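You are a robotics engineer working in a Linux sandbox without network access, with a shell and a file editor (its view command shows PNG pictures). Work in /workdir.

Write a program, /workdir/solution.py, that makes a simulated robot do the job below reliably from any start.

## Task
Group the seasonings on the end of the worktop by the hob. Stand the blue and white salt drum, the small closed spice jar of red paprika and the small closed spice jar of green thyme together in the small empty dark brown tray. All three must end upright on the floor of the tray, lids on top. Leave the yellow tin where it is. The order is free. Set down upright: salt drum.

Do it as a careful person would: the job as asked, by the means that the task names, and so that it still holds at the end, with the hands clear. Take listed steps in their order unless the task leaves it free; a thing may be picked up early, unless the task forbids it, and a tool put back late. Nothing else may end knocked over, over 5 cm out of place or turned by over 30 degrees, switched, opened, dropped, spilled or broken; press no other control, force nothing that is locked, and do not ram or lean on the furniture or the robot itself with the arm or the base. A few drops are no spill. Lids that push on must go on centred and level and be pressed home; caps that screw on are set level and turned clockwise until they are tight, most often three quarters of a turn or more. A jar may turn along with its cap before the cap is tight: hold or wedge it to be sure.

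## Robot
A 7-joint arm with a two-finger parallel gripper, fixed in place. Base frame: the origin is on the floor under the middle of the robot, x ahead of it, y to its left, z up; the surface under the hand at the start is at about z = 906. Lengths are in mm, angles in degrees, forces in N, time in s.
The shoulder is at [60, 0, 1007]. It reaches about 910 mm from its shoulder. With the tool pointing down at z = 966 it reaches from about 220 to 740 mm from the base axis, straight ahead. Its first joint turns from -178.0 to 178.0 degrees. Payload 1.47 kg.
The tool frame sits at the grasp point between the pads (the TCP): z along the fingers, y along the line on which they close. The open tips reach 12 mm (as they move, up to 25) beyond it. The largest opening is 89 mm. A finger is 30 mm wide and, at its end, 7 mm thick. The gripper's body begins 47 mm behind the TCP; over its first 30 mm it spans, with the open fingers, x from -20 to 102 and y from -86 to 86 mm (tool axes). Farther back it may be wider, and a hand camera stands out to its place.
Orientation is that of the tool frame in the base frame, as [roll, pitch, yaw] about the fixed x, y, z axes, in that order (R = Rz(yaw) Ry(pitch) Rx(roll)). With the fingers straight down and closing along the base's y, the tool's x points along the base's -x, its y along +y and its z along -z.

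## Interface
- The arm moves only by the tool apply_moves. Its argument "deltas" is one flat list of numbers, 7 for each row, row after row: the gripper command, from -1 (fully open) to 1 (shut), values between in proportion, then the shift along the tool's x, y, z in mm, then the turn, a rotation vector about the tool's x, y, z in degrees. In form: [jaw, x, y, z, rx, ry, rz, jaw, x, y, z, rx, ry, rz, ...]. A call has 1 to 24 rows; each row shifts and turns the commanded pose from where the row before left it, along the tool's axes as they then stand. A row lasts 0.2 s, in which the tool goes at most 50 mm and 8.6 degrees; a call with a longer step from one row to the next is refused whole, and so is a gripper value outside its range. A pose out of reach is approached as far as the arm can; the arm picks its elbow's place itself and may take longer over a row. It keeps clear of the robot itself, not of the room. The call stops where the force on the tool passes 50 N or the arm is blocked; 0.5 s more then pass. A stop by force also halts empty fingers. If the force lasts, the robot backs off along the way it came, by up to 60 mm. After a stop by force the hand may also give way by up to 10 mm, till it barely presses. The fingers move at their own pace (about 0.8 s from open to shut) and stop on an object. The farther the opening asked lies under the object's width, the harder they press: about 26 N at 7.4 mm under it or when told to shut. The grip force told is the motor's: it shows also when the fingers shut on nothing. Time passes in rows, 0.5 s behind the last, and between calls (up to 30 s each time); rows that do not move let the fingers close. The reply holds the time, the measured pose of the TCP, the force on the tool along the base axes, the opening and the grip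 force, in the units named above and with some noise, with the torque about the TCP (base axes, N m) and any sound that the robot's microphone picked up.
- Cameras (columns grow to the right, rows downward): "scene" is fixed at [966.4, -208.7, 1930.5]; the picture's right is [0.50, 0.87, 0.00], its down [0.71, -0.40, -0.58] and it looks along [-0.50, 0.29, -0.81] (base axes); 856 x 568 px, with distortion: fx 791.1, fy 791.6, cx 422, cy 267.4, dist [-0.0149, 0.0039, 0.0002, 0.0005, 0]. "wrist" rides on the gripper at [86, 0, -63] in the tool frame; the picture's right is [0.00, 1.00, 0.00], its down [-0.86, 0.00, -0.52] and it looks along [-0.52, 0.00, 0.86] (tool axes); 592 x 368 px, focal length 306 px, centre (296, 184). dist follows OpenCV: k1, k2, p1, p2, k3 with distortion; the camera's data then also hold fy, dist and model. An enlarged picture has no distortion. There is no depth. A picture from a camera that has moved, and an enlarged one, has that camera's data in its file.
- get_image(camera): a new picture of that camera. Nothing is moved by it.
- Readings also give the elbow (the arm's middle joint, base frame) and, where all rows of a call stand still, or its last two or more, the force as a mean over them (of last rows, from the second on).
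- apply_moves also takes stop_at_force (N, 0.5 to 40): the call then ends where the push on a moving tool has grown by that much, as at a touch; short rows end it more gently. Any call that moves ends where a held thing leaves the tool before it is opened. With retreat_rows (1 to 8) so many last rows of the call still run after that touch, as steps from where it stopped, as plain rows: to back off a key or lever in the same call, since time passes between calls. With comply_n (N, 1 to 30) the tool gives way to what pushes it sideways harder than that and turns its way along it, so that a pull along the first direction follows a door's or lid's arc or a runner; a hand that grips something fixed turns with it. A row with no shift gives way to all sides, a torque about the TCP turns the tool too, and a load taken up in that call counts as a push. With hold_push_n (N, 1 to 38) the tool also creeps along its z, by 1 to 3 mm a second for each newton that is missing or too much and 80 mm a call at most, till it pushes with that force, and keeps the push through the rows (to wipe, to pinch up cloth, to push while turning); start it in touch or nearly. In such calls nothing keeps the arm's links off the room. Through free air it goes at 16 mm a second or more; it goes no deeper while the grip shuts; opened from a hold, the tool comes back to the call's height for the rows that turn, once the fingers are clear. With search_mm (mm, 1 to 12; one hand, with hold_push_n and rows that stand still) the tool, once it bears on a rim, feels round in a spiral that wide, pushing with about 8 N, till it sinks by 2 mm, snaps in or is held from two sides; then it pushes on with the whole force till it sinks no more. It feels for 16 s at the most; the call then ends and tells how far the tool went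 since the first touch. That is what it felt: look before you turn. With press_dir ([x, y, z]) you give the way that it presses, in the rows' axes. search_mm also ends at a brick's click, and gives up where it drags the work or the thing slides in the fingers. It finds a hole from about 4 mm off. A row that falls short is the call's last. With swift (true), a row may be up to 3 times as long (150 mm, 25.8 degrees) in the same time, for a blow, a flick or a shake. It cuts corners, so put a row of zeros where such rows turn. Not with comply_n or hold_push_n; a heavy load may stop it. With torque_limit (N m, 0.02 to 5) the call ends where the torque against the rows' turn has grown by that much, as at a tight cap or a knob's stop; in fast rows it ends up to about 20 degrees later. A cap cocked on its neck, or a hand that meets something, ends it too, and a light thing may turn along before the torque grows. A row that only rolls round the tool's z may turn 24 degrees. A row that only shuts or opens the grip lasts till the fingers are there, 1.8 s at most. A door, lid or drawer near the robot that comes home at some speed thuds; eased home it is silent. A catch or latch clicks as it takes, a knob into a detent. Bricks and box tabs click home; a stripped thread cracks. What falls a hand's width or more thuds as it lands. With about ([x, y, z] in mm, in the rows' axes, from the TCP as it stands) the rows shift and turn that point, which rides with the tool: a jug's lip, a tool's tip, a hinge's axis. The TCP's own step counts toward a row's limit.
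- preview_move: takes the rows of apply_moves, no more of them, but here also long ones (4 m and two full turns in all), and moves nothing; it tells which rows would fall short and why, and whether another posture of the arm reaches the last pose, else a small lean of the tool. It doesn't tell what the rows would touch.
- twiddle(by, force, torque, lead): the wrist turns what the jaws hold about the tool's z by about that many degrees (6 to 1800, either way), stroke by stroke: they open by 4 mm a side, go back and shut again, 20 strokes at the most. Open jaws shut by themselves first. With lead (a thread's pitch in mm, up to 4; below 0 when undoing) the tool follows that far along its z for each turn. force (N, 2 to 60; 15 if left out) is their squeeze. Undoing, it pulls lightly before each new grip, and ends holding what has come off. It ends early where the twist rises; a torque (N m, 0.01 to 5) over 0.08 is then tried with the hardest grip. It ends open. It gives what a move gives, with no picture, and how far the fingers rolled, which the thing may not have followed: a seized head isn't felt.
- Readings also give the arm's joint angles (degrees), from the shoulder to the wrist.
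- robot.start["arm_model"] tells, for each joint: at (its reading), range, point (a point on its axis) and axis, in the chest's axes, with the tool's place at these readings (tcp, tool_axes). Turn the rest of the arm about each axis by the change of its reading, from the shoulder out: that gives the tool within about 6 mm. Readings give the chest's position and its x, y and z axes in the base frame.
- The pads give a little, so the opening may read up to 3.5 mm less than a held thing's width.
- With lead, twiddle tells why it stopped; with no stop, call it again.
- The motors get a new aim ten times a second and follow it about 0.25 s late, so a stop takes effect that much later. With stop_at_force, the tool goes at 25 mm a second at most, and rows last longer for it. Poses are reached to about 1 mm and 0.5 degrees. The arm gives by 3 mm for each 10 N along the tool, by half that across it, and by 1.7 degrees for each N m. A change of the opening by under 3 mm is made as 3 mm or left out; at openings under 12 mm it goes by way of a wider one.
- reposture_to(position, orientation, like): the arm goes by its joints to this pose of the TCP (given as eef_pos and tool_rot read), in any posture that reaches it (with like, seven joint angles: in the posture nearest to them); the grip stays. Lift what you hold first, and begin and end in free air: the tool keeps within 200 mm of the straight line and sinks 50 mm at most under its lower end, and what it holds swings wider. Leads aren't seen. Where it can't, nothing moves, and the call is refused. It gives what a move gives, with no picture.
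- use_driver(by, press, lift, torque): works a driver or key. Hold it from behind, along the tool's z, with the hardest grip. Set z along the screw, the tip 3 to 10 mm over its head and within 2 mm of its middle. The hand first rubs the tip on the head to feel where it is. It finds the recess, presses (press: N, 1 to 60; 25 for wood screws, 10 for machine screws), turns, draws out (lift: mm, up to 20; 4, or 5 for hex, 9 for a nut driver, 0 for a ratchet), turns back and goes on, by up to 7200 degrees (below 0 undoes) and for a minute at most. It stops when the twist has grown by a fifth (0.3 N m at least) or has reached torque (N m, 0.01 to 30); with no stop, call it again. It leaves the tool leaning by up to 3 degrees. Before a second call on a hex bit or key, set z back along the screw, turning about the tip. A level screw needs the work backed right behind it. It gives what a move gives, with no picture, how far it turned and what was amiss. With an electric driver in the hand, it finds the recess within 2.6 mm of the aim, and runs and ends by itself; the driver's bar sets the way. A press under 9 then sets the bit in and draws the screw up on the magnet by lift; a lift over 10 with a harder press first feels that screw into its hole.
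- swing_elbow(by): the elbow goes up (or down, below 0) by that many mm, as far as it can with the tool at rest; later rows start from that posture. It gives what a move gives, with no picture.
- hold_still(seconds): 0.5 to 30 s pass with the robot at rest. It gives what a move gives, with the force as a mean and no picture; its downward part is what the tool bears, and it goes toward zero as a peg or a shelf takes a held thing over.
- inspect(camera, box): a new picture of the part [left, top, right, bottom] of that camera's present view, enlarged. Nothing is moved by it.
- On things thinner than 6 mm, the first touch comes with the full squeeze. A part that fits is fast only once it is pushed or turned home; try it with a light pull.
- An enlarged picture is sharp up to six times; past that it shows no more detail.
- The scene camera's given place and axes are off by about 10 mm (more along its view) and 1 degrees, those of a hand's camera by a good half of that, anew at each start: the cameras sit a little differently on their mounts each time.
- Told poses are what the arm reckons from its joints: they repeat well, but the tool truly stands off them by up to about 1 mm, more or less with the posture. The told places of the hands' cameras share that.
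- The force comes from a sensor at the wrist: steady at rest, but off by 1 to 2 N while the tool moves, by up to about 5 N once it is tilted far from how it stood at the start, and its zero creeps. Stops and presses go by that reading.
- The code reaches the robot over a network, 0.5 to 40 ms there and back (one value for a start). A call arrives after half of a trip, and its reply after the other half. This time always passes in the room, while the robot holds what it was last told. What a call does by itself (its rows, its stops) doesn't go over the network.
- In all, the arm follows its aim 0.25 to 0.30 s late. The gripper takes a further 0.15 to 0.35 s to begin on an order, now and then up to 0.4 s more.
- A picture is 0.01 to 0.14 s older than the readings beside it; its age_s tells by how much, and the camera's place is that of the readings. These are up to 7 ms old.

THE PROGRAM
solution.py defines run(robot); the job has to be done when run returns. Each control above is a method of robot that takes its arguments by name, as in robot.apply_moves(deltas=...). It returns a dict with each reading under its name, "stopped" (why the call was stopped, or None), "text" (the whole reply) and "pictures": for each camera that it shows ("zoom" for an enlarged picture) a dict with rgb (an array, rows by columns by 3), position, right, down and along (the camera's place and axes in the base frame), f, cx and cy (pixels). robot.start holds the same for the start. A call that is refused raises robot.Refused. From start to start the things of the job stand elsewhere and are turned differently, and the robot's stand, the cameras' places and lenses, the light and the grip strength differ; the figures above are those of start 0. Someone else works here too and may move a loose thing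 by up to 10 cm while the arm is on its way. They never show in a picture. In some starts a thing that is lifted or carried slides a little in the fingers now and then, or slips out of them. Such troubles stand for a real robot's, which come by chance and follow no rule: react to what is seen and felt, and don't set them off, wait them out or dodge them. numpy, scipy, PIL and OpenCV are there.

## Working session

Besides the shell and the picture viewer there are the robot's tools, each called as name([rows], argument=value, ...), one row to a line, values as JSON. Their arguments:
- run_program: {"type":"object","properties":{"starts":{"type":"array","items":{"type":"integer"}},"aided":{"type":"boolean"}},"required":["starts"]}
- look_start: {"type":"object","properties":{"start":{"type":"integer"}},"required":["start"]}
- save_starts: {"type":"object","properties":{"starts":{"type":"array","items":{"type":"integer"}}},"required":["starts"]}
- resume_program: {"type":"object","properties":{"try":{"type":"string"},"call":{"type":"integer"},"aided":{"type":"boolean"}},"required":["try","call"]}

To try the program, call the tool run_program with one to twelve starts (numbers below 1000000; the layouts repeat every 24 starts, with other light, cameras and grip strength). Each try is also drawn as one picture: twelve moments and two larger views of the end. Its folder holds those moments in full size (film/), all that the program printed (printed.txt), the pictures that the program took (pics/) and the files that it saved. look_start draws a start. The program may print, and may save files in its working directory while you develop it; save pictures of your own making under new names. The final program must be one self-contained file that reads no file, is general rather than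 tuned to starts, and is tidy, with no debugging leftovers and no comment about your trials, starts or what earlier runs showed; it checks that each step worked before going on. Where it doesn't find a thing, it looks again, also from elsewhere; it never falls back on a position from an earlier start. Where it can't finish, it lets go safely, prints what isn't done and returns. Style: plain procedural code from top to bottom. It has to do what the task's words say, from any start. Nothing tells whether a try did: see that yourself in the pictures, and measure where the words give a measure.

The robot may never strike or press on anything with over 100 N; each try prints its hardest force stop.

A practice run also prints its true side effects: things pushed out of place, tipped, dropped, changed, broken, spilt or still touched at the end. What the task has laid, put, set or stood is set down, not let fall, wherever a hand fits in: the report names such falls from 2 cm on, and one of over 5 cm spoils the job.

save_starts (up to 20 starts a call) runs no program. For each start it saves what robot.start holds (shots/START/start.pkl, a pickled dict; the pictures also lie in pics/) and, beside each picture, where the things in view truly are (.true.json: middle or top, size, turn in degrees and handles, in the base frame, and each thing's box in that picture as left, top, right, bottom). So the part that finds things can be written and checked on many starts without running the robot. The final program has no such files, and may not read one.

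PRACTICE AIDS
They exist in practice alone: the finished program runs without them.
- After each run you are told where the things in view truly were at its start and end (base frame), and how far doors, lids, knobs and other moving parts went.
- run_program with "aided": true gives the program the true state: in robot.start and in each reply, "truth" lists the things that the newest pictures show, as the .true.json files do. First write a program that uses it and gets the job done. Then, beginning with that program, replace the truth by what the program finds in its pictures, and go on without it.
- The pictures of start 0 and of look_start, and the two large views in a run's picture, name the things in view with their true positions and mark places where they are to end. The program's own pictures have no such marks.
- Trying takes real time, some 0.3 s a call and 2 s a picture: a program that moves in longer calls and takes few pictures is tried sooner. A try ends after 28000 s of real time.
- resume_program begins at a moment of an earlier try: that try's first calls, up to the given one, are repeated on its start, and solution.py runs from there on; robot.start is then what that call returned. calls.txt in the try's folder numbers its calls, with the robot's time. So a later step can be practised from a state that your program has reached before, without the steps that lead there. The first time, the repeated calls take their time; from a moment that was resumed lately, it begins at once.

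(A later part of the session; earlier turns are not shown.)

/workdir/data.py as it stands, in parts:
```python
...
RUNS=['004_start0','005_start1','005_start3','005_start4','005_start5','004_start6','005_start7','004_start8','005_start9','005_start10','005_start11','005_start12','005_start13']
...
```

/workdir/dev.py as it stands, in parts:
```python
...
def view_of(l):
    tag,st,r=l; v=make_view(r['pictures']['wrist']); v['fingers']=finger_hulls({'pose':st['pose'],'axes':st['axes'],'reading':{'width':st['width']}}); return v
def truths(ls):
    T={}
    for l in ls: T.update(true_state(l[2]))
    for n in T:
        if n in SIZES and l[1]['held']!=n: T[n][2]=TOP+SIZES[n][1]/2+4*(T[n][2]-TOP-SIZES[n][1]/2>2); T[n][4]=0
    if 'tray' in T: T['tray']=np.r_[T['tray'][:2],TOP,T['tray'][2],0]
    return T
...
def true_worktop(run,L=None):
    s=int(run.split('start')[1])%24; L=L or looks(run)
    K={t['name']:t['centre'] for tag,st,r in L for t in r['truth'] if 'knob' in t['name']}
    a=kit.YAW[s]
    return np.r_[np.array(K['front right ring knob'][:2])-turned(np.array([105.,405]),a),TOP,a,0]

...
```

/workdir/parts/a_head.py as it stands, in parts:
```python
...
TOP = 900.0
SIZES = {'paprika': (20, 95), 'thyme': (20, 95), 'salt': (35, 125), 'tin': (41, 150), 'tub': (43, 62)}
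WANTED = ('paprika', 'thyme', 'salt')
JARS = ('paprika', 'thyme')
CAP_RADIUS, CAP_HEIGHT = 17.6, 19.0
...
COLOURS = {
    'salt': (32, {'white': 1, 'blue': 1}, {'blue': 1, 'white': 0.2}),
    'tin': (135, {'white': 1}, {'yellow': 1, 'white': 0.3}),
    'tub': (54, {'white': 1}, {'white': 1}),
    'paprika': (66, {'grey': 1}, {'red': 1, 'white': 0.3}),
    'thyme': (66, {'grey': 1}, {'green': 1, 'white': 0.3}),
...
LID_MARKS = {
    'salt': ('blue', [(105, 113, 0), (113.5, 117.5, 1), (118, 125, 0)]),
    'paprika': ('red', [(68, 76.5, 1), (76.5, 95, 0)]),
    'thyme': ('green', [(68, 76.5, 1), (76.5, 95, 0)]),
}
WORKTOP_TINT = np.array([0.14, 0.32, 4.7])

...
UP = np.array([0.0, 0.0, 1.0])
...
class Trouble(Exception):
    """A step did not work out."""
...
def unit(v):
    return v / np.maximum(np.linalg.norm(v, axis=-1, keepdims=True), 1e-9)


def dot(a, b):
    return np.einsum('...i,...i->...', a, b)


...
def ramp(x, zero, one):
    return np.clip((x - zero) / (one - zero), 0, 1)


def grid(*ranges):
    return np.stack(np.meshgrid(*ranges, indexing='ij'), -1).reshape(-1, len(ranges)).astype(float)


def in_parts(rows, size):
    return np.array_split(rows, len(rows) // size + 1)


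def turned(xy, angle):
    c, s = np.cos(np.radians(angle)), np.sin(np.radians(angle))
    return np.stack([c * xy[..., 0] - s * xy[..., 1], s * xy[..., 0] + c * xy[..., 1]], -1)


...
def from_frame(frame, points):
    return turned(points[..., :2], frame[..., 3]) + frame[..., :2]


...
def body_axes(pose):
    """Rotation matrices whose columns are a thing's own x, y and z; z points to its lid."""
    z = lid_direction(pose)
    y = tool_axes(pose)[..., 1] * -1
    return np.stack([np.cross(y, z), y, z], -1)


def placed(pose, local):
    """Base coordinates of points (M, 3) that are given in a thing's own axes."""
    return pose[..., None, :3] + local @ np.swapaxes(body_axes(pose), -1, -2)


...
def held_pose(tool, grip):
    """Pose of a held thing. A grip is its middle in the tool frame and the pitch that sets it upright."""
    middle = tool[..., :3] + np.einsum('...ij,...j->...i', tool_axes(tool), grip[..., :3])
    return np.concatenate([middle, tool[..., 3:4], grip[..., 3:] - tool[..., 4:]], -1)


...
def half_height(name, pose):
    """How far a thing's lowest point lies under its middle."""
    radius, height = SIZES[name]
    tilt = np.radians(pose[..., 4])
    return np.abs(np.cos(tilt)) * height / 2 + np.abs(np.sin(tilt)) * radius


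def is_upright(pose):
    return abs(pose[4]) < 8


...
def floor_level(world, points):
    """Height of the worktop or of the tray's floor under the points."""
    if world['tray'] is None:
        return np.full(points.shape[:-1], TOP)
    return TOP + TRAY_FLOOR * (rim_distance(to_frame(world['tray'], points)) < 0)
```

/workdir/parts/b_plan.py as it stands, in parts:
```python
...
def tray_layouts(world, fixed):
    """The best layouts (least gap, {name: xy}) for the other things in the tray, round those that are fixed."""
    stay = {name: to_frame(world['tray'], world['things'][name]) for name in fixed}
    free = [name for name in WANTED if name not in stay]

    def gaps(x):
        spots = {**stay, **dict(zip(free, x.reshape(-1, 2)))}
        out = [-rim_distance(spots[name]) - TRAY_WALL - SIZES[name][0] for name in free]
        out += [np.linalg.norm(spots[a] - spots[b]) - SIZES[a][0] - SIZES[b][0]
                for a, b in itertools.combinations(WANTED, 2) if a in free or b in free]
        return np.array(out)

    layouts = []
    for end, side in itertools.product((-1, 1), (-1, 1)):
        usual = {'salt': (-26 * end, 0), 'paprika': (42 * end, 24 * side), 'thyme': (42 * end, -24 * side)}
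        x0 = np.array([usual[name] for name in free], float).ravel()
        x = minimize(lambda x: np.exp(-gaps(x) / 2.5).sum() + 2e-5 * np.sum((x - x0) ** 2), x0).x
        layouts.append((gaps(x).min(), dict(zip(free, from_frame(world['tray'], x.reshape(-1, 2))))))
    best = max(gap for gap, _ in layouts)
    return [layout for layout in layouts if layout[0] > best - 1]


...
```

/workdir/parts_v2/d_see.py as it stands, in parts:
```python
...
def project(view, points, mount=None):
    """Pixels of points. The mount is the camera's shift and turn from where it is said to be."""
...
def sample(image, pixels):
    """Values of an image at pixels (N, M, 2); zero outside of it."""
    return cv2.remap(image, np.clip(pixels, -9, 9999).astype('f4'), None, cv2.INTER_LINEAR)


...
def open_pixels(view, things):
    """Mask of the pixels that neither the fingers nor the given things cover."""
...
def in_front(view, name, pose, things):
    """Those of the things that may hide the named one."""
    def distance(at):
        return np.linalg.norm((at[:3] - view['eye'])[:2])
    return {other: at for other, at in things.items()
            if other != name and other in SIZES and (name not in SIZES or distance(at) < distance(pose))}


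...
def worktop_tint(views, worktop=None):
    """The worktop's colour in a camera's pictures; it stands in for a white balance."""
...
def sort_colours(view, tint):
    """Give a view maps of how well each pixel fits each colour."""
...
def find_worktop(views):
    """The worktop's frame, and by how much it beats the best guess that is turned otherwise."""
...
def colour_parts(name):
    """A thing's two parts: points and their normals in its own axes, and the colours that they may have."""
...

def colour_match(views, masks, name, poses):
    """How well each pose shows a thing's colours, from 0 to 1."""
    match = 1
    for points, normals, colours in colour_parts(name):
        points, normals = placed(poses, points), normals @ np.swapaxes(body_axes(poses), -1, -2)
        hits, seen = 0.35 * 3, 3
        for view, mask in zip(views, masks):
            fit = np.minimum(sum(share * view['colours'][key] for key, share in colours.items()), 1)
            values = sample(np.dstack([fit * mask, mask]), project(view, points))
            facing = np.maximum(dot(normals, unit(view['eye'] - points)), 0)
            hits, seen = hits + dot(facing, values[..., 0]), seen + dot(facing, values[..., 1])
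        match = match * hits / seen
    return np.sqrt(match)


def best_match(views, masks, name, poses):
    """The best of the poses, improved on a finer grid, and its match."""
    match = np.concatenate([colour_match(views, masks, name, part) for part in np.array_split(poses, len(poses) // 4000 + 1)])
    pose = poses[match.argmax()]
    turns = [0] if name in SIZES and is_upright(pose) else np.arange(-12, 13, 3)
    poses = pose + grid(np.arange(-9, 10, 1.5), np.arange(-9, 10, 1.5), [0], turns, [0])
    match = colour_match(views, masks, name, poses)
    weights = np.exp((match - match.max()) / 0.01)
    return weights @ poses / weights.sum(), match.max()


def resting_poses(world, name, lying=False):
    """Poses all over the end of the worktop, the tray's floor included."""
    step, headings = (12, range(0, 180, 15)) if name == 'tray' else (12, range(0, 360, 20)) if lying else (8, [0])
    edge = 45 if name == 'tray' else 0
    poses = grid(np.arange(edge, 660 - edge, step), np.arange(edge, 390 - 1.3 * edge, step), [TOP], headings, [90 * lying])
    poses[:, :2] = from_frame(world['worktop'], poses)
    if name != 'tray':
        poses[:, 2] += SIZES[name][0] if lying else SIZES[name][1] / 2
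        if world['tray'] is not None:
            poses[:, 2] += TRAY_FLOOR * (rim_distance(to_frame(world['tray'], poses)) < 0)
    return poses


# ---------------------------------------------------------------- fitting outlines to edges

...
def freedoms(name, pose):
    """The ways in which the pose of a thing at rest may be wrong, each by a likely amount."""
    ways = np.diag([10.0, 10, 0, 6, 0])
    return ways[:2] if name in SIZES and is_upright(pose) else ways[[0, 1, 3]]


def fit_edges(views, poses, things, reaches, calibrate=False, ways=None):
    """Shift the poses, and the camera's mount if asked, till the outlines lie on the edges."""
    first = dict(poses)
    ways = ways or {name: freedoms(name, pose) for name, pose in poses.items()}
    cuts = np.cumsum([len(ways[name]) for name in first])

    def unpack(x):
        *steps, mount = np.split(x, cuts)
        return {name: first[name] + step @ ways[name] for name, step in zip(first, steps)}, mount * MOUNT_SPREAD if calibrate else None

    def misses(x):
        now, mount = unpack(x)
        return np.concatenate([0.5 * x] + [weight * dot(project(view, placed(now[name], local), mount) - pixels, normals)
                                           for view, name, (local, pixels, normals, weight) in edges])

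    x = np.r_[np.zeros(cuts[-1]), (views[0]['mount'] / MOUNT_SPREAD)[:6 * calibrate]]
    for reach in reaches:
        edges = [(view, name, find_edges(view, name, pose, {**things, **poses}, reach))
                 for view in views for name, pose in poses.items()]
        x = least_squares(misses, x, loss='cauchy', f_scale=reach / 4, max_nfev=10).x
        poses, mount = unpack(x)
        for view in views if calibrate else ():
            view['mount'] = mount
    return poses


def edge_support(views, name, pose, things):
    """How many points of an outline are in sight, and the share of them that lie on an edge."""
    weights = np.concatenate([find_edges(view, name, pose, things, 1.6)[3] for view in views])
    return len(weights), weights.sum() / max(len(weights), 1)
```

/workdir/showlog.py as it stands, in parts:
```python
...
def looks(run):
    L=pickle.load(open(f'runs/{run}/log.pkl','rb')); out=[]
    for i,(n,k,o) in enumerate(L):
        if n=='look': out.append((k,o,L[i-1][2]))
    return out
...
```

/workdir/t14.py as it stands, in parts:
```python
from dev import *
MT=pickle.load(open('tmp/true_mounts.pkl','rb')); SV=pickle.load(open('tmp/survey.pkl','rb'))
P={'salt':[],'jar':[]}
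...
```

View /workdir/tmp/a.png

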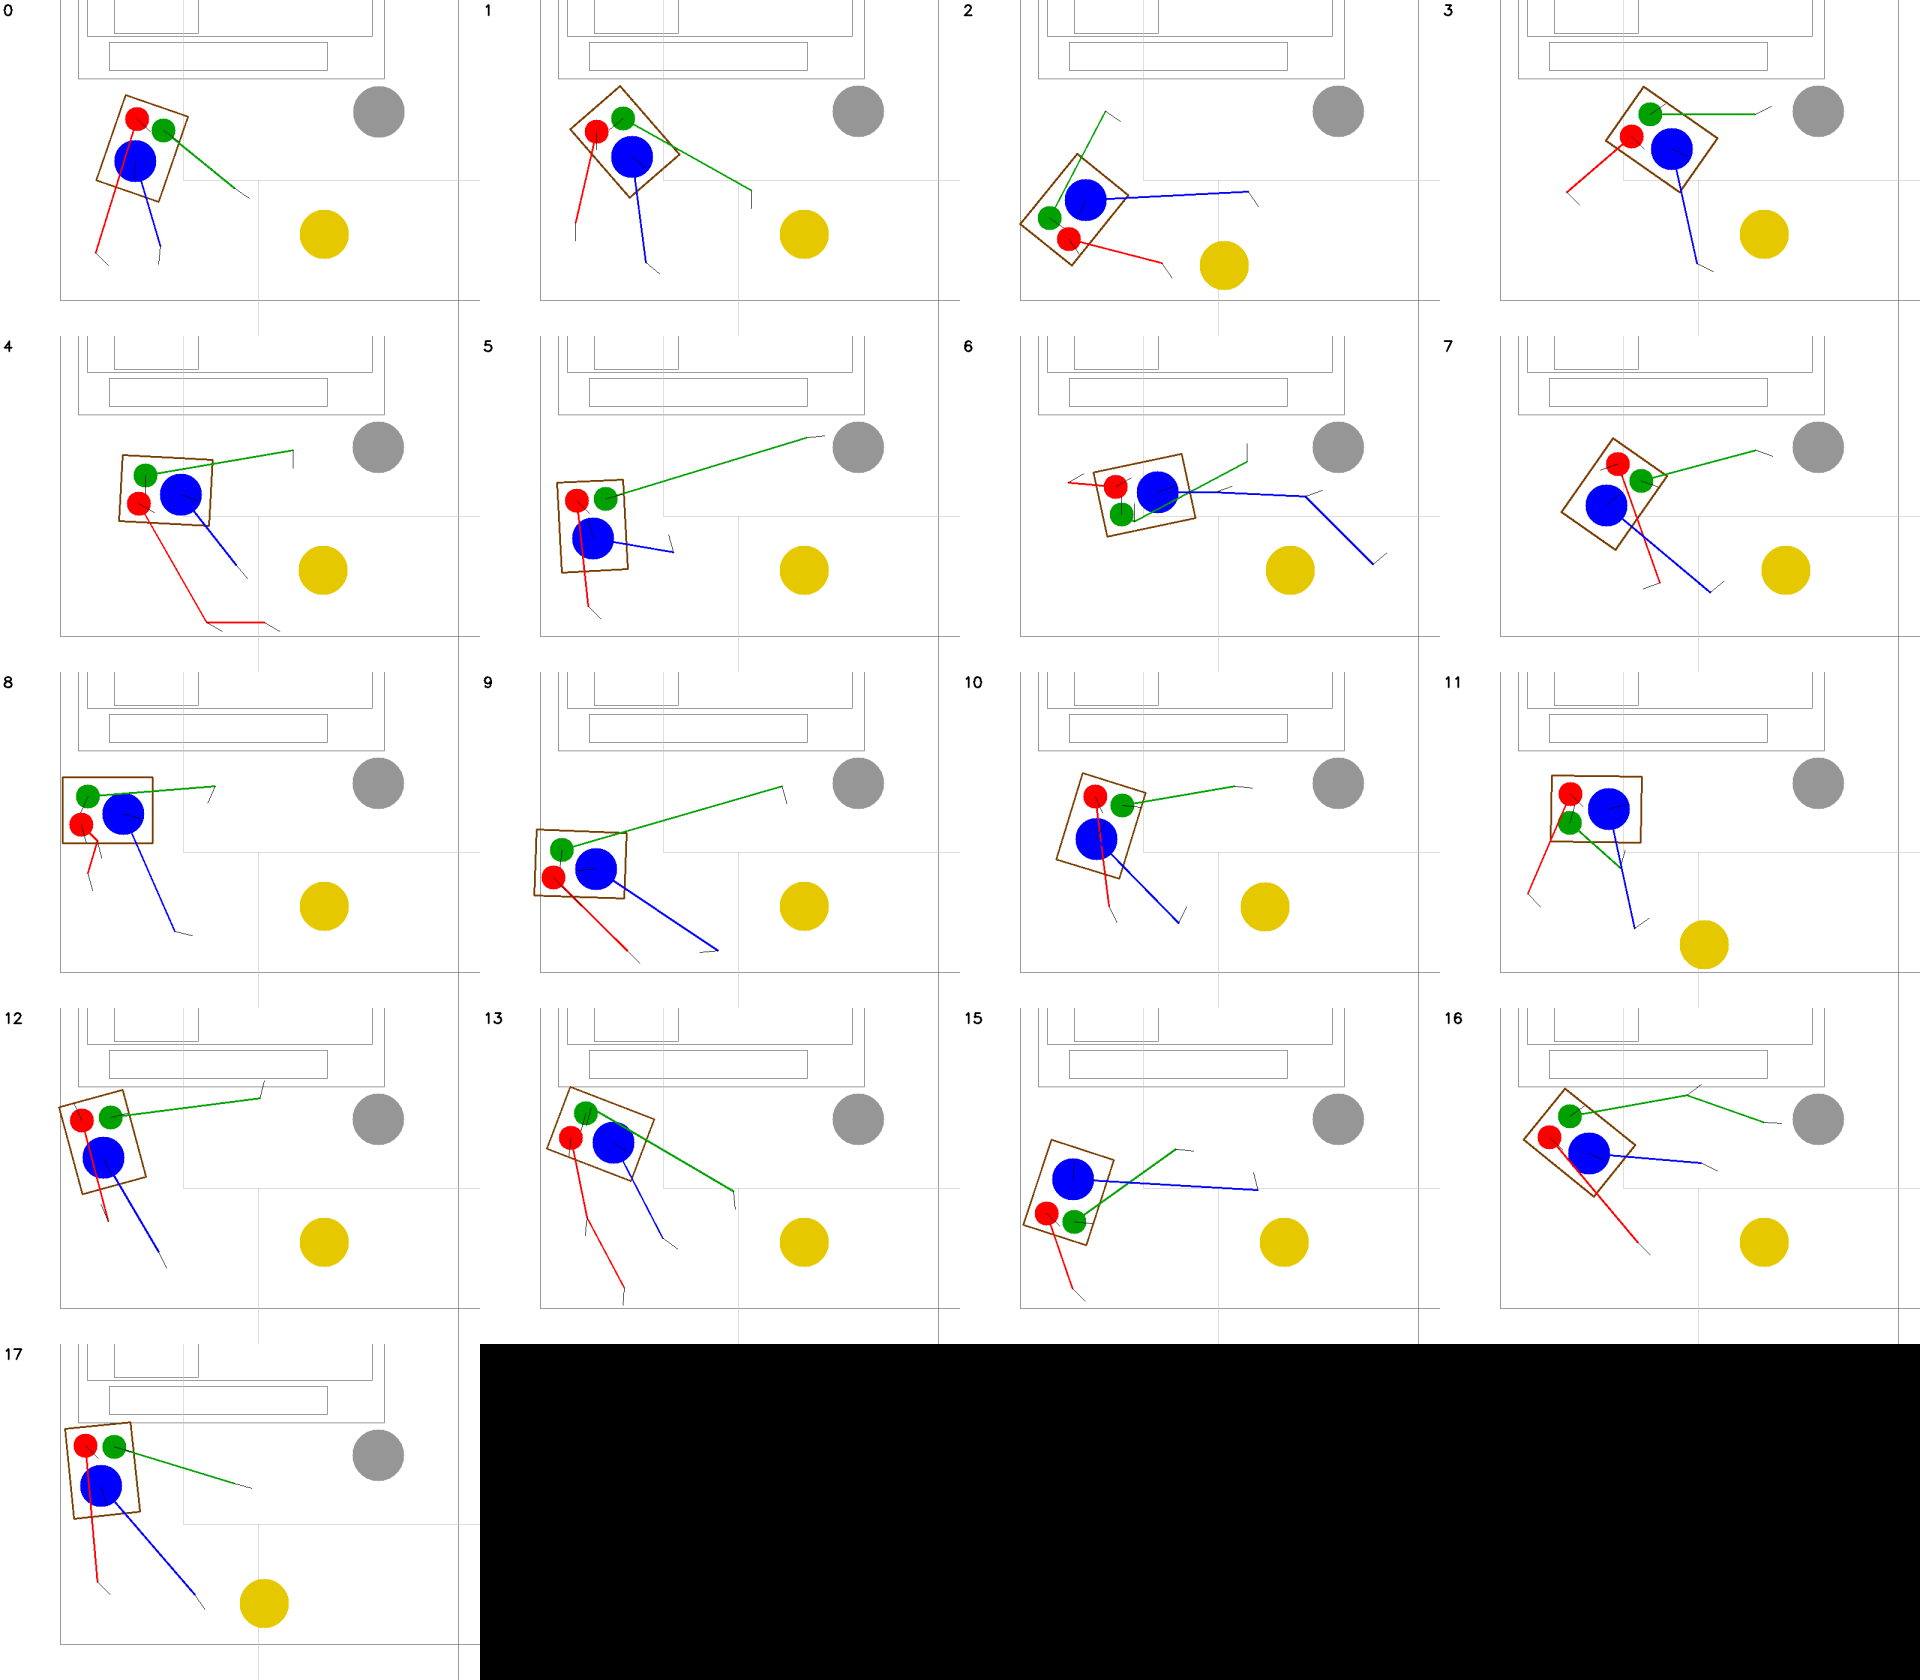

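```bash
cd /workdir && python - <<'EOF'
b=open('parts/b_plan.py').read()
b=b.replace("minimize(lambda x: np.exp(-gaps(x) / 2.5).sum() + 2e-5 * np.sum((x - x0) ** 2), x0).x","minimize(lambda x: np.logaddexp.reduce(-gaps(x) / 2.5) + 2e-4 * np.sum((x - x0) ** 2), x0).x")
open('parts/b_plan.py','w').write(b)
d=open('parts/d_see.py').read()
i=d.index('def colour_match'); j=d.index('# ---------------------------------------------------------------- fitting outlines')
d=d[:i]+'''def colour_match(views, masks, name, poses):
    """How well each pose shows a thing's colours, from 0 to 1."""
    def part_match(images, poses, points, normals):
        points, normals = placed(poses, points), normals @ np.swapaxes(body_axes(poses), -1, -2)
        hits, seen = 1, 3
        for view, image in zip(views, images):
            values = sample(image, project(view, points))
            facing = np.maximum(dot(normals, unit(view['eye'] - points)), 0)
            hits, seen = hits + dot(facing, values[..., 0]), seen + dot(facing, values[..., 1])
        return hits / seen

    match = 1
    for points, normals, colours in colour_parts(name):
        fits = [np.minimum(sum(share * view['colours'][key] for key, share in colours.items()), 1) for view in views]
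        images = [np.dstack([fit * mask, mask]) for fit, mask in zip(fits, masks)]
        match = match * np.concatenate([part_match(images, part, points, normals) for part in in_parts(poses, 2000)])
    return np.sqrt(match)


def colour_peaks(views, masks, name, poses, count):
    """The poses that match best and lie apart, each improved on a finer grid."""
    match, peaks = colour_match(views, masks, name, poses), []
    for _ in range(count):
        pose = poses[match.argmax()]
        match[np.linalg.norm((poses - pose)[:, :2], axis=1) < 25] = 0
        if name == 'tray':
            near = grid(*[np.arange(-9, 10, 2)] * 2, [0], np.arange(-9, 10, 3), [0])
        elif is_upright(pose):
            near = grid(*[np.arange(-9, 10, 1.5)] * 2, [0], [0], [0])
        else:
            near = grid(*[np.arange(-9, 10, 3)] * 2, [0, 8, 16], np.arange(-12, 13, 6), np.arange(-16, 17, 8))
        fine = colour_match(views, masks, name, pose + near)
        weights = np.exp((fine - fine.max()) / 0.01)
        peaks.append(pose + weights @ near / weights.sum())
    return peaks


def resting_poses(world, name, tilts=(0,)):
    """Poses all over the end of the worktop, the tray's floor included."""
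    step, headings = (12, range(0, 180, 15)) if name == 'tray' else (14, range(0, 360, 24)) if any(tilts) else (8, [0])
    edge = 45 if name == 'tray' else 0
    poses = grid(np.arange(edge, 660 - edge, step), np.arange(edge, 390 - 1.3 * edge, step), [TOP], headings, tilts)
    poses[:, :2] = from_frame(world['worktop'], poses)
    if name != 'tray':
        poses[:, 2] = floor_level(world, poses) + half_height(name, poses)
    return poses


'''+d[j:]
d=d.replace('''    ways = np.diag([10.0, 10, 0, 6, 0])
    return ways[:2] if name in SIZES and is_upright(pose) else ways[[0, 1, 3]]
''','''    ways = np.diag([10.0, 10, 4, 6, 4])
    return ways[[0, 1, 3]] if name not in SIZES else ways[:2] if is_upright(pose) else ways
''')
d=d.replace("calibrate=False, ways=None):","calibrate=False):").replace("ways = ways or {name","ways = {name")
d=d.rstrip('\n')+'''


# ---------------------------------------------------------------- knowing where things are

def weigh_up(views, masks, name, guess, others):
    """A guess fitted to the edges, with the evidence for it: 0 to 1 each for its outline and its colours."""
    pose = fit_edges(views, {name: guess}, others, (7, 4, 2.5))[name]
    count, support = edge_support(views, name, pose, others)
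    return pose, support * ramp(count, 0, ENOUGH_EDGE), colour_match(views, masks, name, pose[None])[0]


def locate(world, views, name, others):
    """A thing's pose from several views, upright or not, or None."""
    masks = [open_pixels(view, others) for view in views]
    known = known_poses(world)
    guesses = colour_peaks(views, masks, name, resting_poses(world, name), 3) + [known[key] for key in known if key == name]
    finds = [weigh_up(views, masks, name, guess, others) for guess in guesses]
    if name in WANTED and max(edges + colours for _, edges, colours in finds) < 1.3:
        guesses = colour_peaks(views, masks, name, resting_poses(world, name, (25, 58, 90)), 3)
        finds += [weigh_up(views, masks, name, guess, others) for guess in guesses]
    pose, edges, colours = max(finds, key=lambda find: find[1] + find[2])
    return pose if edges > 0.4 and colours > 0.3 else None


def known_poses(world):
    return {**world['things'], **({} if world['tray'] is None else {'tray': world['tray']})}


def note_pose(world, name, pose):
    if name == 'tray':
        world['tray'] = pose
    else:
        world['things'][name] = pose


def calibrate(world, views):
    """Work out the worktop's frame and colour and the wrist camera's true mount from views of the same scene."""
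    for _ in range(2):
        world['tint'] = worktop_tint(views, world['worktop'])
        for view in views:
            sort_colours(view, world['tint'])
        world['worktop'] = find_worktop(views)[0]
    poses = {}
    for name in COLOURS:
        masks = [open_pixels(view, poses) for view in views]
        poses[name] = colour_peaks(views, masks, name, resting_poses(world, name), 1)[0]
    world['worktop'] = fit_edges(views, {**poses, 'worktop': world['worktop']}, {}, (12, 8, 5, 3), True)['worktop']


def locate_all(world, views):
    """Note the poses of the tray and all things; returns the names of those that were not found."""
    found = {}
    for name in COLOURS:
        pose = locate(world, views, name, found)
        if pose is not None:
            found[name] = pose
    world['tray'] = found.get('tray', world['tray'])
    for name, pose in found.items():
        if name in SIZES and is_upright(pose):
            pose[2:] = floor_level(world, pose) + SIZES[name][1] / 2, 0, 0
    found = fit_edges(views, {**found, 'worktop': world['worktop']}, {}, (5, 3, 2, 2), not world['calibrated'])
    world.update(worktop=found.pop('worktop'), mount=views[0]['mount'])
    world['things'] = {name: pose for name, pose in world['things'].items() if name not in WANTED}
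    for name, pose in found.items():
        note_pose(world, name, pose)
    return [name for name in COLOURS if name not in found]


def review(world, view, focus):
    """Check the known poses against one view and refine those in focus; returns whether anything has moved."""
    moved = False
    for name, known in known_poses(world).items():
        others = {other: pose for other, pose in world['things'].items() if other != name}
        if name == world['held'] or edge_support([view], name, known, others)[0] < ENOUGH_EDGE:
            continue
        masks = [open_pixels(view, in_front(view, name, known, others))]
        pose, edges, colours = weigh_up([view], masks, name, known, others)
        if edges < (0.87 if name == 'tray' else 0.62):
            poses = resting_poses(world, name)
            poses = poses[np.linalg.norm((poses - known)[:, :2], axis=1) < 115]
            rival = weigh_up([view], masks, name, colour_peaks([view], masks, name, poses, 1)[0], others)
            if rival[1] > max(edges + 0.05, 0.62) and rival[2] > max(colours + 0.05, 0.45):
                pose, edges, colours = rival
        shift = np.linalg.norm((pose - known)[:2])
        if edges < (0.45 if name in focus else 0.3) - 0.12 * world['doubts'].count(name):
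            world['doubts'].append(name)
            raise Trouble(f'the {name} is not where it was')
        if edges > 0.62 and shift > (5 if name in focus else 10):
            note_pose(world, name, pose)
            moved = True
        elif edges > 0.62 and name in focus:
            note_pose(world, name, (pose + known) / 2)
    return moved


def measure_slide(world, view):
    """How far the held thing has slid out along its axis, by the bands under its lid."""
    name = world['held']
    pose = held_pose(world['pose'], world['grip'])
    (radius, height), (colour, bands) = SIZES[name], LID_MARKS[name]
    eye = (view['eye'] - pose[:3]) @ body_axes(pose)
    front = turned(unit(eye[:2]) * (CAP_RADIUS if name in JARS else radius), np.arange(-20, 21, 5))
    slides, misfit = np.arange(-6, 55, 0.5), 0
    for low, high, shows in bands:
        for level in np.arange(low + 0.5, high, 1.0):
            local = np.c_[front, np.zeros(len(front))] + (level - height / 2 - slides)[:, None, None] * UP
            pixels = project(view, placed(pose, local))
            seen = sample(view['colours']['any'], pixels)
            misfit = misfit + np.abs(sample(view['colours'][colour], pixels) - shows * seen).mean(1) * (1 + shows)
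    return slides[(misfit + 0.05 * np.abs(slides)).argmin()]


'''
open('parts/d_see.py','w').write(d)
a=open('parts/a_head.py').read()
a=a.replace("WORKTOP_TINT = np","ENOUGH_EDGE = 18\nWORKTOP_TINT = np")
open('parts/a_head.py','w').write(a)
EOF
cat > t15.py <<'EOF'
from dev import *
MT=pickle.load(open('tmp/true_mounts.pkl','rb')); OUT={}
def err(P,T): return ' '.join(n[:3]+str(np.r_[(P[n]-T[n])[:2],[(P[n][3]-T[n][3]+90)%180-90][:n not in SIZES]].round(1).tolist()).replace(' ','') for n in P if n in T)
_w=weigh_up; EV=[]
def weigh_up(v,m,n,g,o):
    r=_w(v,m,n,g,o); EV.append((n,r)); return r
def ev(): 
    s=''
    for n in COLOURS:
        R=sorted([r for k,r in EV if k==n],key=lambda r:-r[1]-r[2]); riv=[r for r in R if np.linalg.norm((r[0]-R[0][0])[:2])>8 or abs(r[0][4]-R[0][0][4])>8][:1]
        s+=f' {n[:3]} '+'/'.join(f'{r[1]:.2f},{r[2]:.2f}'+('L' if r[0][4]>8 else '') for r in R[:1]+riv)
    EV.clear(); return s
for run in RUNS:
    L=looks(run); V=[view_of(l) for l in L[:4]]; T=truths(L[:4]); T['worktop']=true_worktop(run,L); t0=time.time()
    w={'worktop':T['worktop']+[20,-20,0,2,0],'tray':None,'things':{},'calibrated':False,'held':None}
    calibrate(w,V); miss=locate_all(w,V); w['calibrated']=True
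    print(run,miss,(w['mount']-MT[run]).round(1),round(time.time()-t0,1)); print('   ',err(dict(known_poses(w),worktop=w['worktop']),T)); print('   ',ev())
    OUT[run]=pickle.loads(pickle.dumps(w))
    F=[l for l in L if l[0]=='final']+[l for l in L if l[0].startswith('left')][-1:]
    if len(F)==3:
        V=[view_of(l) for l in F]; T=truths(F)
        for v in V: v['mount']=w['mount']; sort_colours(v,w['tint'])
        miss=locate_all(w,V); print('  end',miss,err({k:p for k,p in known_poses(w).items() if k not in('tin','tub')},T)); print('   ',ev())
pickle.dump(OUT,open('tmp/survey2.pkl','wb'))
EOF
python t15.py
```

```text
004_start0 [] [ 3.1 -0.2  0.1  0.  -0.5  0.2] 11.8
    sal[1.7,-1.0] tin[1.1,-1.7] tub[2.4,-1.2] pap[1.4,-0.5] thy[2.2,-0.7] tra[2.1,0.9,0.1] wor[1.0,0.5,-0.2]
     sal  tin  tub  pap  thy  tra 
  end ['tub'] sal[1.5,0.4] pap[1.4,0.7] thy[0.7,0.7] tra[3.1,-0.6,0.6]
     sal  tin  tub  pap  thy  tra 
005_start1 [] [-0.1  0.7  0.6 -0.  -0.1  0.2] 11.6
    sal[0.6,-1.7] tin[1.1,-1.9] tub[2.0,-0.8] pap[0.2,-1.5] thy[1.0,-1.1] tra[0.2,-0.0,-0.4] wor[0.6,0.0,-0.1]
     sal  tin  tub  pap  thy  tra 
  end ['tub'] sal[0.6,-0.0] pap[0.2,-1.2] thy[0.9,-0.6] tra[0.4,-1.6,-1.1]
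     sal  tin  tub  pap  thy  tra 
005_start3 [] [-1.6  0.2  0.7 -0.   0.2  0. ] 12.2
    sal[-1.8,-0.2] tin[-0.9,-0.8] tub[-0.4,0.2] pap[-1.3,0.5] thy[-0.3,-0.1] tra[-1.4,0.8,0.2] wor[-1.8,3.3,-0.3]
     sal  tin  tub  pap  thy  tra 
  end ['tin'] sal[-1.4,-0.3] pap[-0.7,0.7] thy[-1.4,0.3] tra[-3.2,-0.6,0.3]
     sal  tin  tub  pap  thy  tra 
005_start4 ['tub'] [-1.1 -1.7  1.3 -0.3  0.   0.4] 11.1
    sal[0.6,-2.1] tin[0.3,-2.0] pap[0.4,-2.0] thy[0.6,-2.1] tra[1.8,-1.9,-0.4] wor[1.8,-1.2,0.0]
     sal  tin  tub  pap  thy  tra 
  end ['tub'] sal[0.8,-1.1] pap[-0.1,-0.9] thy[0.0,-1.5] tra[1.7,-2.0,-0.8]
     sal  tin  tub  pap  thy  tra 
005_start5 [] [ 1.5  0.1  1.1 -0.  -0.2  0.2] 11.6
    sal[-0.5,-0.2] tin[-0.5,-1.0] tub[0.5,-0.9] pap[-0.8,0.1] thy[0.4,0.2] tra[-1.1,1.0,0.0] wor[0.2,1.3,-0.1]
     sal  tin  tub  pap  thy  tra 
  end ['tub'] sal[-0.9,0.3] pap[-1.6,0.3] thy[-1.1,0.1] tra[0.5,-0.5,0.9]
     sal  tin  tub  pap  thy  tra 
004_start6 [] [ 1.  -0.2 -0.4 -0.1 -0.1  0.2] 10.7
    sal[-0.9,-0.8] tin[-1.1,-0.3] tub[-0.5,-0.4] pap[-0.9,0.1] thy[-0.6,0.0] tra[-0.0,-0.7,0.2] wor[-1.5,-1.3,0.1]
     sal  tin  tub  pap  thy  tra 
005_start7 ['tub'] [-0.7 -1.1 -0.1 -0.2  0.1  0.6] 11.7
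    sal[1.9,-1.7] tin[2.4,-1.3] pap[1.9,-1.3] thy[2.0,-0.6] tra[1.2,0.4,-0.5] wor[0.5,-0.2,-0.2]
     sal  tin  tub  pap  thy  tra 
  end [] sal[0.5,-1.1] pap[1.0,-1.4] thy[0.9,-1.3] tra[-0.0,-0.6,-1.1]
     sal  tin  tub  pap  thy  tra 
004_start8 [] [-0.6 -2.   0.  -0.4  0.1  0.1] 11.8
    sal[-0.8,1.1] tin[-1.3,0.9] tub[-1.4,0.5] pap[-1.3,1.1] thy[-1.3,1.7] tra[-1.0,2.0,-0.6] wor[-0.6,1.9,-0.0]
     sal  tin  tub  pap  thy  tra 
  end ['tub'] sal[-1.2,1.2] pap[-1.2,1.3] thy[-1.2,0.9] tra[-0.1,0.0,2.2]
     sal  tin  tub  pap  thy  tra 
005_start9 [] [ 1.8 -0.5  0.2 -0.1 -0.3 -0.1] 12.5
    sal[1.7,-0.1] tin[1.1,1.0] tub[-0.4,0.6] pap[1.6,0.4] thy[0.5,0.8] tra[1.7,0.7,0.2] wor[3.4,1.4,0.3]
     sal  tin  tub  pap  thy  tra 
  end ['tin', 'tub'] sal[1.2,-0.4] pap[0.5,0.2] thy[1.1,-0.6] tra[0.5,-2.0,-0.2]
     sal  tin  tub  pap  thy  tra 
005_start10 [] [ 1.3 -2.2 -1.9 -0.2 -0.2  0.5] 12.2
    sal[-0.3,-3.2] tin[0.4,-2.4] tub[1.0,-2.1] pap[-0.8,-3.2] thy[0.0,-0.9] tra[-0.7,-1.2,-0.5] wor[0.2,-2.2,-0.0]
     sal  tin  tub  pap  thy  tra 
  end [] sal[0.1,-2.4] pap[-0.3,-2.7] thy[-0.3,-2.7] tra[-0.4,-2.5,-0.0]
     sal  tin  tub  pap  thy  tra 
005_start11 [] [-0.2  0.7  1.3  0.1  0.   0.1] 11.1
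    sal[-0.6,-0.8] tin[0.0,-0.4] tub[-0.7,-1.0] pap[-0.1,-1.0] thy[-0.6,-0.7] tra[0.5,0.5,0.2] wor[0.5,0.6,-0.0]
     sal  tin  tub  pap  thy  tra 
  end ['tin', 'tub'] sal[-0.3,-0.9] pap[0.2,-1.0] thy[-0.3,-1.0] tra[1.4,-0.1,2.6]
     sal  tin  tub  pap  thy  tra 
005_start12 [] [-0.7  0.8  0.4  0.1  0.1  0. ] 11.3
    sal[1.2,-0.4] tin[0.3,-0.1] tub[-0.4,-0.3] pap[0.7,-0.2] thy[0.1,-0.4] tra[-0.4,1.1,-0.2] wor[3.4,-0.3,0.3]
     sal  tin  tub  pap  thy  tra 
005_start13 [] [-1.4  0.3 -0.2 -0.   0.3 -0. ] 12.0
    sal[-0.7,1.7] tin[-0.6,1.4] tub[-0.6,1.9] pap[-0.9,1.0] thy[-0.1,1.6] tra[-1.5,1.8,-0.1] wor[1.6,1.8,0.1]
     sal  tin  tub  pap  thy  tra 
  end ['tub'] sal[-0.2,1.2] pap[-0.1,0.9] thy[-0.8,1.5] tra[-0.9,0.9,-1.7]
     sal  tin  tub  pap  thy  tra 
```

```bash
cd /workdir && python - <<'EOF'
d=open('parts/d_see.py').read()
i=d.index('def colour_peaks'); j=d.index('def resting_poses')
d=d[:i]+'''def colour_peaks(views, masks, name, poses, count):
    """Yields the poses that match best and lie apart, each improved on a finer grid."""
    match = colour_match(views, masks, name, poses)
    for _ in range(count):
        pose = poses[match.argmax()]
        match[np.linalg.norm((poses - pose)[:, :2], axis=1) < (22 if name in WANTED else 35)] = 0
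        if name == 'tray':
            near = grid(*[np.arange(-9, 10, 2)] * 2, [0], np.arange(-9, 10, 3), [0])
        elif is_upright(pose):
            near = grid(*[np.arange(-9, 10, 1.5)] * 2, [0], [0], [0])
        else:
            near = grid(*[np.arange(-9, 10, 3)] * 2, [0, 8, 16], np.arange(-12, 13, 6), np.arange(-16, 17, 8))
        fine = colour_match(views, masks, name, pose + near)
        weights = np.exp((fine - fine.max()) / 0.01)
        yield pose + weights @ near / weights.sum()


'''+d[j:]
i=d.index('def locate('); j=d.index('def known_poses')
d=d[:i]+'''def guesses(world, views, masks, name):
    """Yields poses at which a thing may be, the likely ones first: upright, then leaning or lying."""
    if name in known_poses(world):
        yield known_poses(world)[name]
    yield from colour_peaks(views, masks, name, resting_poses(world, name), 3 if name in WANTED else 12)
    if name in WANTED:
        yield from colour_peaks(views, masks, name, resting_poses(world, name, (25, 58, 90)), 3)


def locate(world, views, name, others):
    """A thing's pose from several views, or None."""
    masks = [open_pixels(view, others) for view in views]
    finds = []
    for guess in guesses(world, views, masks, name):
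        finds.append(weigh_up(views, masks, name, guess, others))
        pose, edges, colours = max(finds, key=lambda find: find[1] + find[2])
        if len(finds) > 1 and edges > 0.7 and colours > 0.5:
            break
    return pose if edges > 0.4 and colours > 0.3 else None


'''+d[j:]
d=d.replace("poses[name] = colour_peaks(views, masks, name, resting_poses(world, name), 1)[0]","poses[name] = next(colour_peaks(views, masks, name, resting_poses(world, name), 1))")
d=d.replace("colour_peaks([view], masks, name, poses, 1)[0]","next(colour_peaks([view], masks, name, poses, 1))")
open('parts/d_see.py','w').write(d)
t=open('t15.py').read()
t=t.replace("def ev():","import dev; dev.weigh_up=weigh_up\ndef ev():").replace("s+=f' {n[:3]} '","s+=f' {n[:3]}({len(R)}) '").replace("print('   ',err(dict(known_poses(w),worktop=w['worktop']),T)); ","").replace(",err({k:p for k,p in known_poses(w).items() if k not in('tin','tub')},T)); print('   ',ev())",",ev())")
open('t15.py','w').write(t)
EOF
python t15.py
```

```text
004_start0 [] [ 3.1 -0.2  0.1  0.  -0.5  0.2] 10.5
     sal(2) 0.89,0.74/0.25,0.60 tin(2) 0.96,0.71/0.17,0.49 tub(2) 1.00,0.85/0.14,0.71 pap(2) 0.90,0.76/0.01,0.43 thy(2) 0.76,0.69/0.01,0.43 tra(2) 0.89,0.94/0.42,0.80
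  end ['tub']  sal(2) 0.96,0.85/0.08,0.24 tin(13) 0.95,0.40/0.32,0.43 tub(13) 0.09,0.61/0.10,0.54 pap(2) 0.73,0.56/0.06,0.22 thy(2) 0.78,0.66/0.00,0.03 tra(2) 0.94,0.92
005_start1 [] [-0.1  0.7  0.6 -0.  -0.1  0.2] 10.9
     sal(2) 0.91,0.78 tin(2) 0.97,0.71/0.23,0.49 tub(2) 0.99,0.82/0.36,0.76 pap(2) 0.95,0.75/0.09,0.35 thy(2) 0.80,0.80/0.09,0.35 tra(2) 0.90,0.92/0.41,0.78
  end ['tub']  sal(2) 0.96,0.78/0.08,0.12 tin(2) 0.93,0.52 tub(13) 0.13,0.55/0.09,0.56 pap(2) 0.93,0.74/0.03,0.13 thy(7) 0.89,0.47/0.53,0.48L tra(2) 0.96,0.87
005_start3 [] [-1.6  0.2  0.7 -0.   0.2  0. ] 11.8
     sal(2) 0.95,0.88/0.36,0.75 tin(2) 0.98,0.68/0.19,0.54 tub(2) 0.93,0.74/0.10,0.73 pap(2) 0.96,0.76/0.01,0.37 thy(2) 0.79,0.82/0.29,0.74 tra(2) 0.98,0.91/0.42,0.78
  end ['tin']  sal(3) 0.90,0.54/0.17,0.48 tin(13) 0.15,0.44/0.07,0.47 tub(2) 0.94,0.66/0.08,0.77 pap(2) 0.97,0.78/0.01,0.08 thy(2) 0.93,0.68/0.06,0.07 tra(2) 0.97,0.88
005_start4 [] [-1.2 -1.7  1.3 -0.3  0.1  0.4] 10.7
     sal(2) 0.95,0.83 tin(2) 0.97,0.69/0.20,0.53 tub(7) 0.98,0.68/0.07,0.76 pap(2) 0.94,0.72/0.38,0.60 thy(2) 0.74,0.85 tra(2) 0.97,0.96/0.46,0.83
  end []  sal(2) 0.99,0.91/0.05,0.06 tin(13) 0.95,0.39/0.17,0.36 tub(2) 0.94,0.71/0.38,0.71 pap(2) 0.99,0.82/0.08,0.11 thy(2) 0.99,0.61/0.08,0.15 tra(2) 0.98,0.89
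005_start5 [] [ 1.5  0.1  1.1 -0.  -0.2  0.2] 11.4
     sal(2) 0.97,0.86/0.26,0.64 tin(2) 0.97,0.73/0.22,0.53 tub(2) 0.90,0.64/0.19,0.55 pap(2) 0.90,0.64/0.17,0.43 thy(2) 0.81,0.77 tra(2) 0.95,0.93/0.29,0.79
  end ['tub']  sal(2) 0.94,0.83/0.06,0.05 tin(2) 1.00,0.62 tub(13) 0.28,0.42/0.20,0.44 pap(2) 0.95,0.71/0.08,0.15 thy(2) 0.89,0.66/0.05,0.19 tra(2) 0.93,0.90
004_start6 [] [ 1.  -0.2 -0.4 -0.1 -0.1  0.2] 10.8
     sal(2) 0.73,0.73/0.30,0.67 tin(2) 0.96,0.66/0.27,0.57 tub(2) 0.96,0.73/0.34,0.69 pap(2) 0.91,0.73/0.26,0.48 thy(2) 0.75,0.81 tra(2) 0.90,0.96/0.45,0.84
005_start7 [] [-0.6 -1.3 -0.1 -0.2  0.1  0.6] 11.6
     sal(2) 0.94,0.74/0.20,0.54 tin(2) 0.99,0.65/0.33,0.55 tub(12) 0.46,0.66/0.04,0.76 pap(2) 0.95,0.87 thy(2) 0.79,0.79 tra(2) 0.99,0.98/0.39,0.84
  end []  sal(3) 0.88,0.54/0.25,0.53 tin(13) 0.96,0.47/0.63,0.46 tub(2) 1.00,0.70 pap(2) 0.98,0.84/0.00,0.06 thy(2) 0.96,0.72/0.05,0.06 tra(2) 0.92,0.88
004_start8 [] [-0.6 -2.   0.  -0.4  0.1  0.1] 11.3
     sal(2) 0.97,0.82 tin(2) 0.98,0.74/0.16,0.54 tub(2) 1.00,0.85/0.25,0.77 pap(2) 0.94,0.62/0.21,0.42 thy(2) 0.71,0.77/0.21,0.42 tra(2) 0.93,0.94/0.47,0.82
  end ['tub']  sal(2) 0.95,0.82/0.02,0.13 tin(2) 1.00,0.58 tub(13) 0.09,0.50/0.09,0.46 pap(2) 0.93,0.70/0.15,0.25 thy(2) 0.78,0.53/0.13,0.23 tra(2) 0.95,0.88
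005_start9 [] [ 1.7 -0.5  0.2 -0.1 -0.3 -0.2] 12.4
     sal(2) 0.98,0.90/0.35,0.79 tin(2) 0.98,0.63/0.16,0.46 tub(12) 0.42,0.64/0.25,0.63 pap(2) 0.92,0.67/0.28,0.49 thy(2) 0.76,0.82 tra(2) 0.98,0.93/0.44,0.82
  end ['tin', 'tub']  sal(2) 0.89,0.78/0.08,0.13 tin(13) 0.00,0.33/0.00,0.33 tub(13) 0.14,0.53/0.15,0.51 pap(2) 0.87,0.67/0.17,0.22 thy(2) 0.92,0.53/0.00,0.33 tra(2) 0.98,0.84
005_start10 [] [ 1.3 -2.2 -1.9 -0.2 -0.2  0.5] 11.5
     sal(2) 0.95,0.87/0.24,0.71 tin(2) 0.99,0.75/0.20,0.50 tub(2) 0.99,0.75/0.19,0.62 pap(2) 0.98,0.70/0.12,0.35 thy(2) 0.78,0.83/0.22,0.67 tra(2) 0.94,0.97/0.51,0.84
  end []  sal(2) 0.88,0.68/0.04,0.09 tin(13) 1.00,0.43/0.64,0.42 tub(2) 0.97,0.64/0.48,0.66 pap(2) 0.99,0.83/0.00,0.10 thy(2) 0.96,0.65/0.08,0.06 tra(2) 1.00,0.87
005_start11 [] [-0.2  0.7  1.3  0.1  0.   0.1] 11.2
     sal(2) 0.89,0.72/0.29,0.59 tin(2) 0.94,0.71/0.22,0.56 tub(2) 1.00,0.78/0.19,0.69 pap(2) 0.92,0.59/0.07,0.40 thy(2) 0.75,0.67/0.07,0.40 tra(2) 0.85,0.97/0.50,0.85
  end ['tin', 'tub']  sal(2) 0.90,0.70/0.06,0.10 tin(13) 0.11,0.35/0.07,0.39 tub(13) 0.07,0.57/0.07,0.57 pap(2) 0.87,0.74/0.12,0.11 thy(2) 0.94,0.75/0.00,0.06 tra(2) 0.86,0.92
005_start12 [] [-0.7  0.8  0.4  0.1  0.1  0. ] 14.0
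     sal(2) 0.92,0.84 tin(2) 1.00,0.75/0.18,0.44 tub(2) 1.00,0.90/0.17,0.75 pap(2) 0.95,0.69/0.08,0.40 thy(6) 0.66,0.76/0.42,0.76L tra(2) 0.84,0.90/0.52,0.78
005_start13 [] [-1.4  0.3 -0.2 -0.   0.3 -0. ] 11.8
     sal(2) 0.96,0.83 tin(2) 1.00,0.72/0.34,0.46 tub(2) 1.00,0.80/0.32,0.72 pap(2) 0.97,0.82/0.36,0.66 thy(2) 0.81,0.77/0.13,0.42 tra(2) 0.99,0.92/0.52,0.81
  end ['tub']  sal(2) 0.96,0.78/0.03,0.07 tin(13) 1.00,0.42/0.74,0.44 tub(13) 0.10,0.48/0.08,0.47 pap(2) 0.92,0.78/0.12,0.21 thy(2) 0.88,0.69/0.00,0.18 tra(2) 0.96,0.84
```

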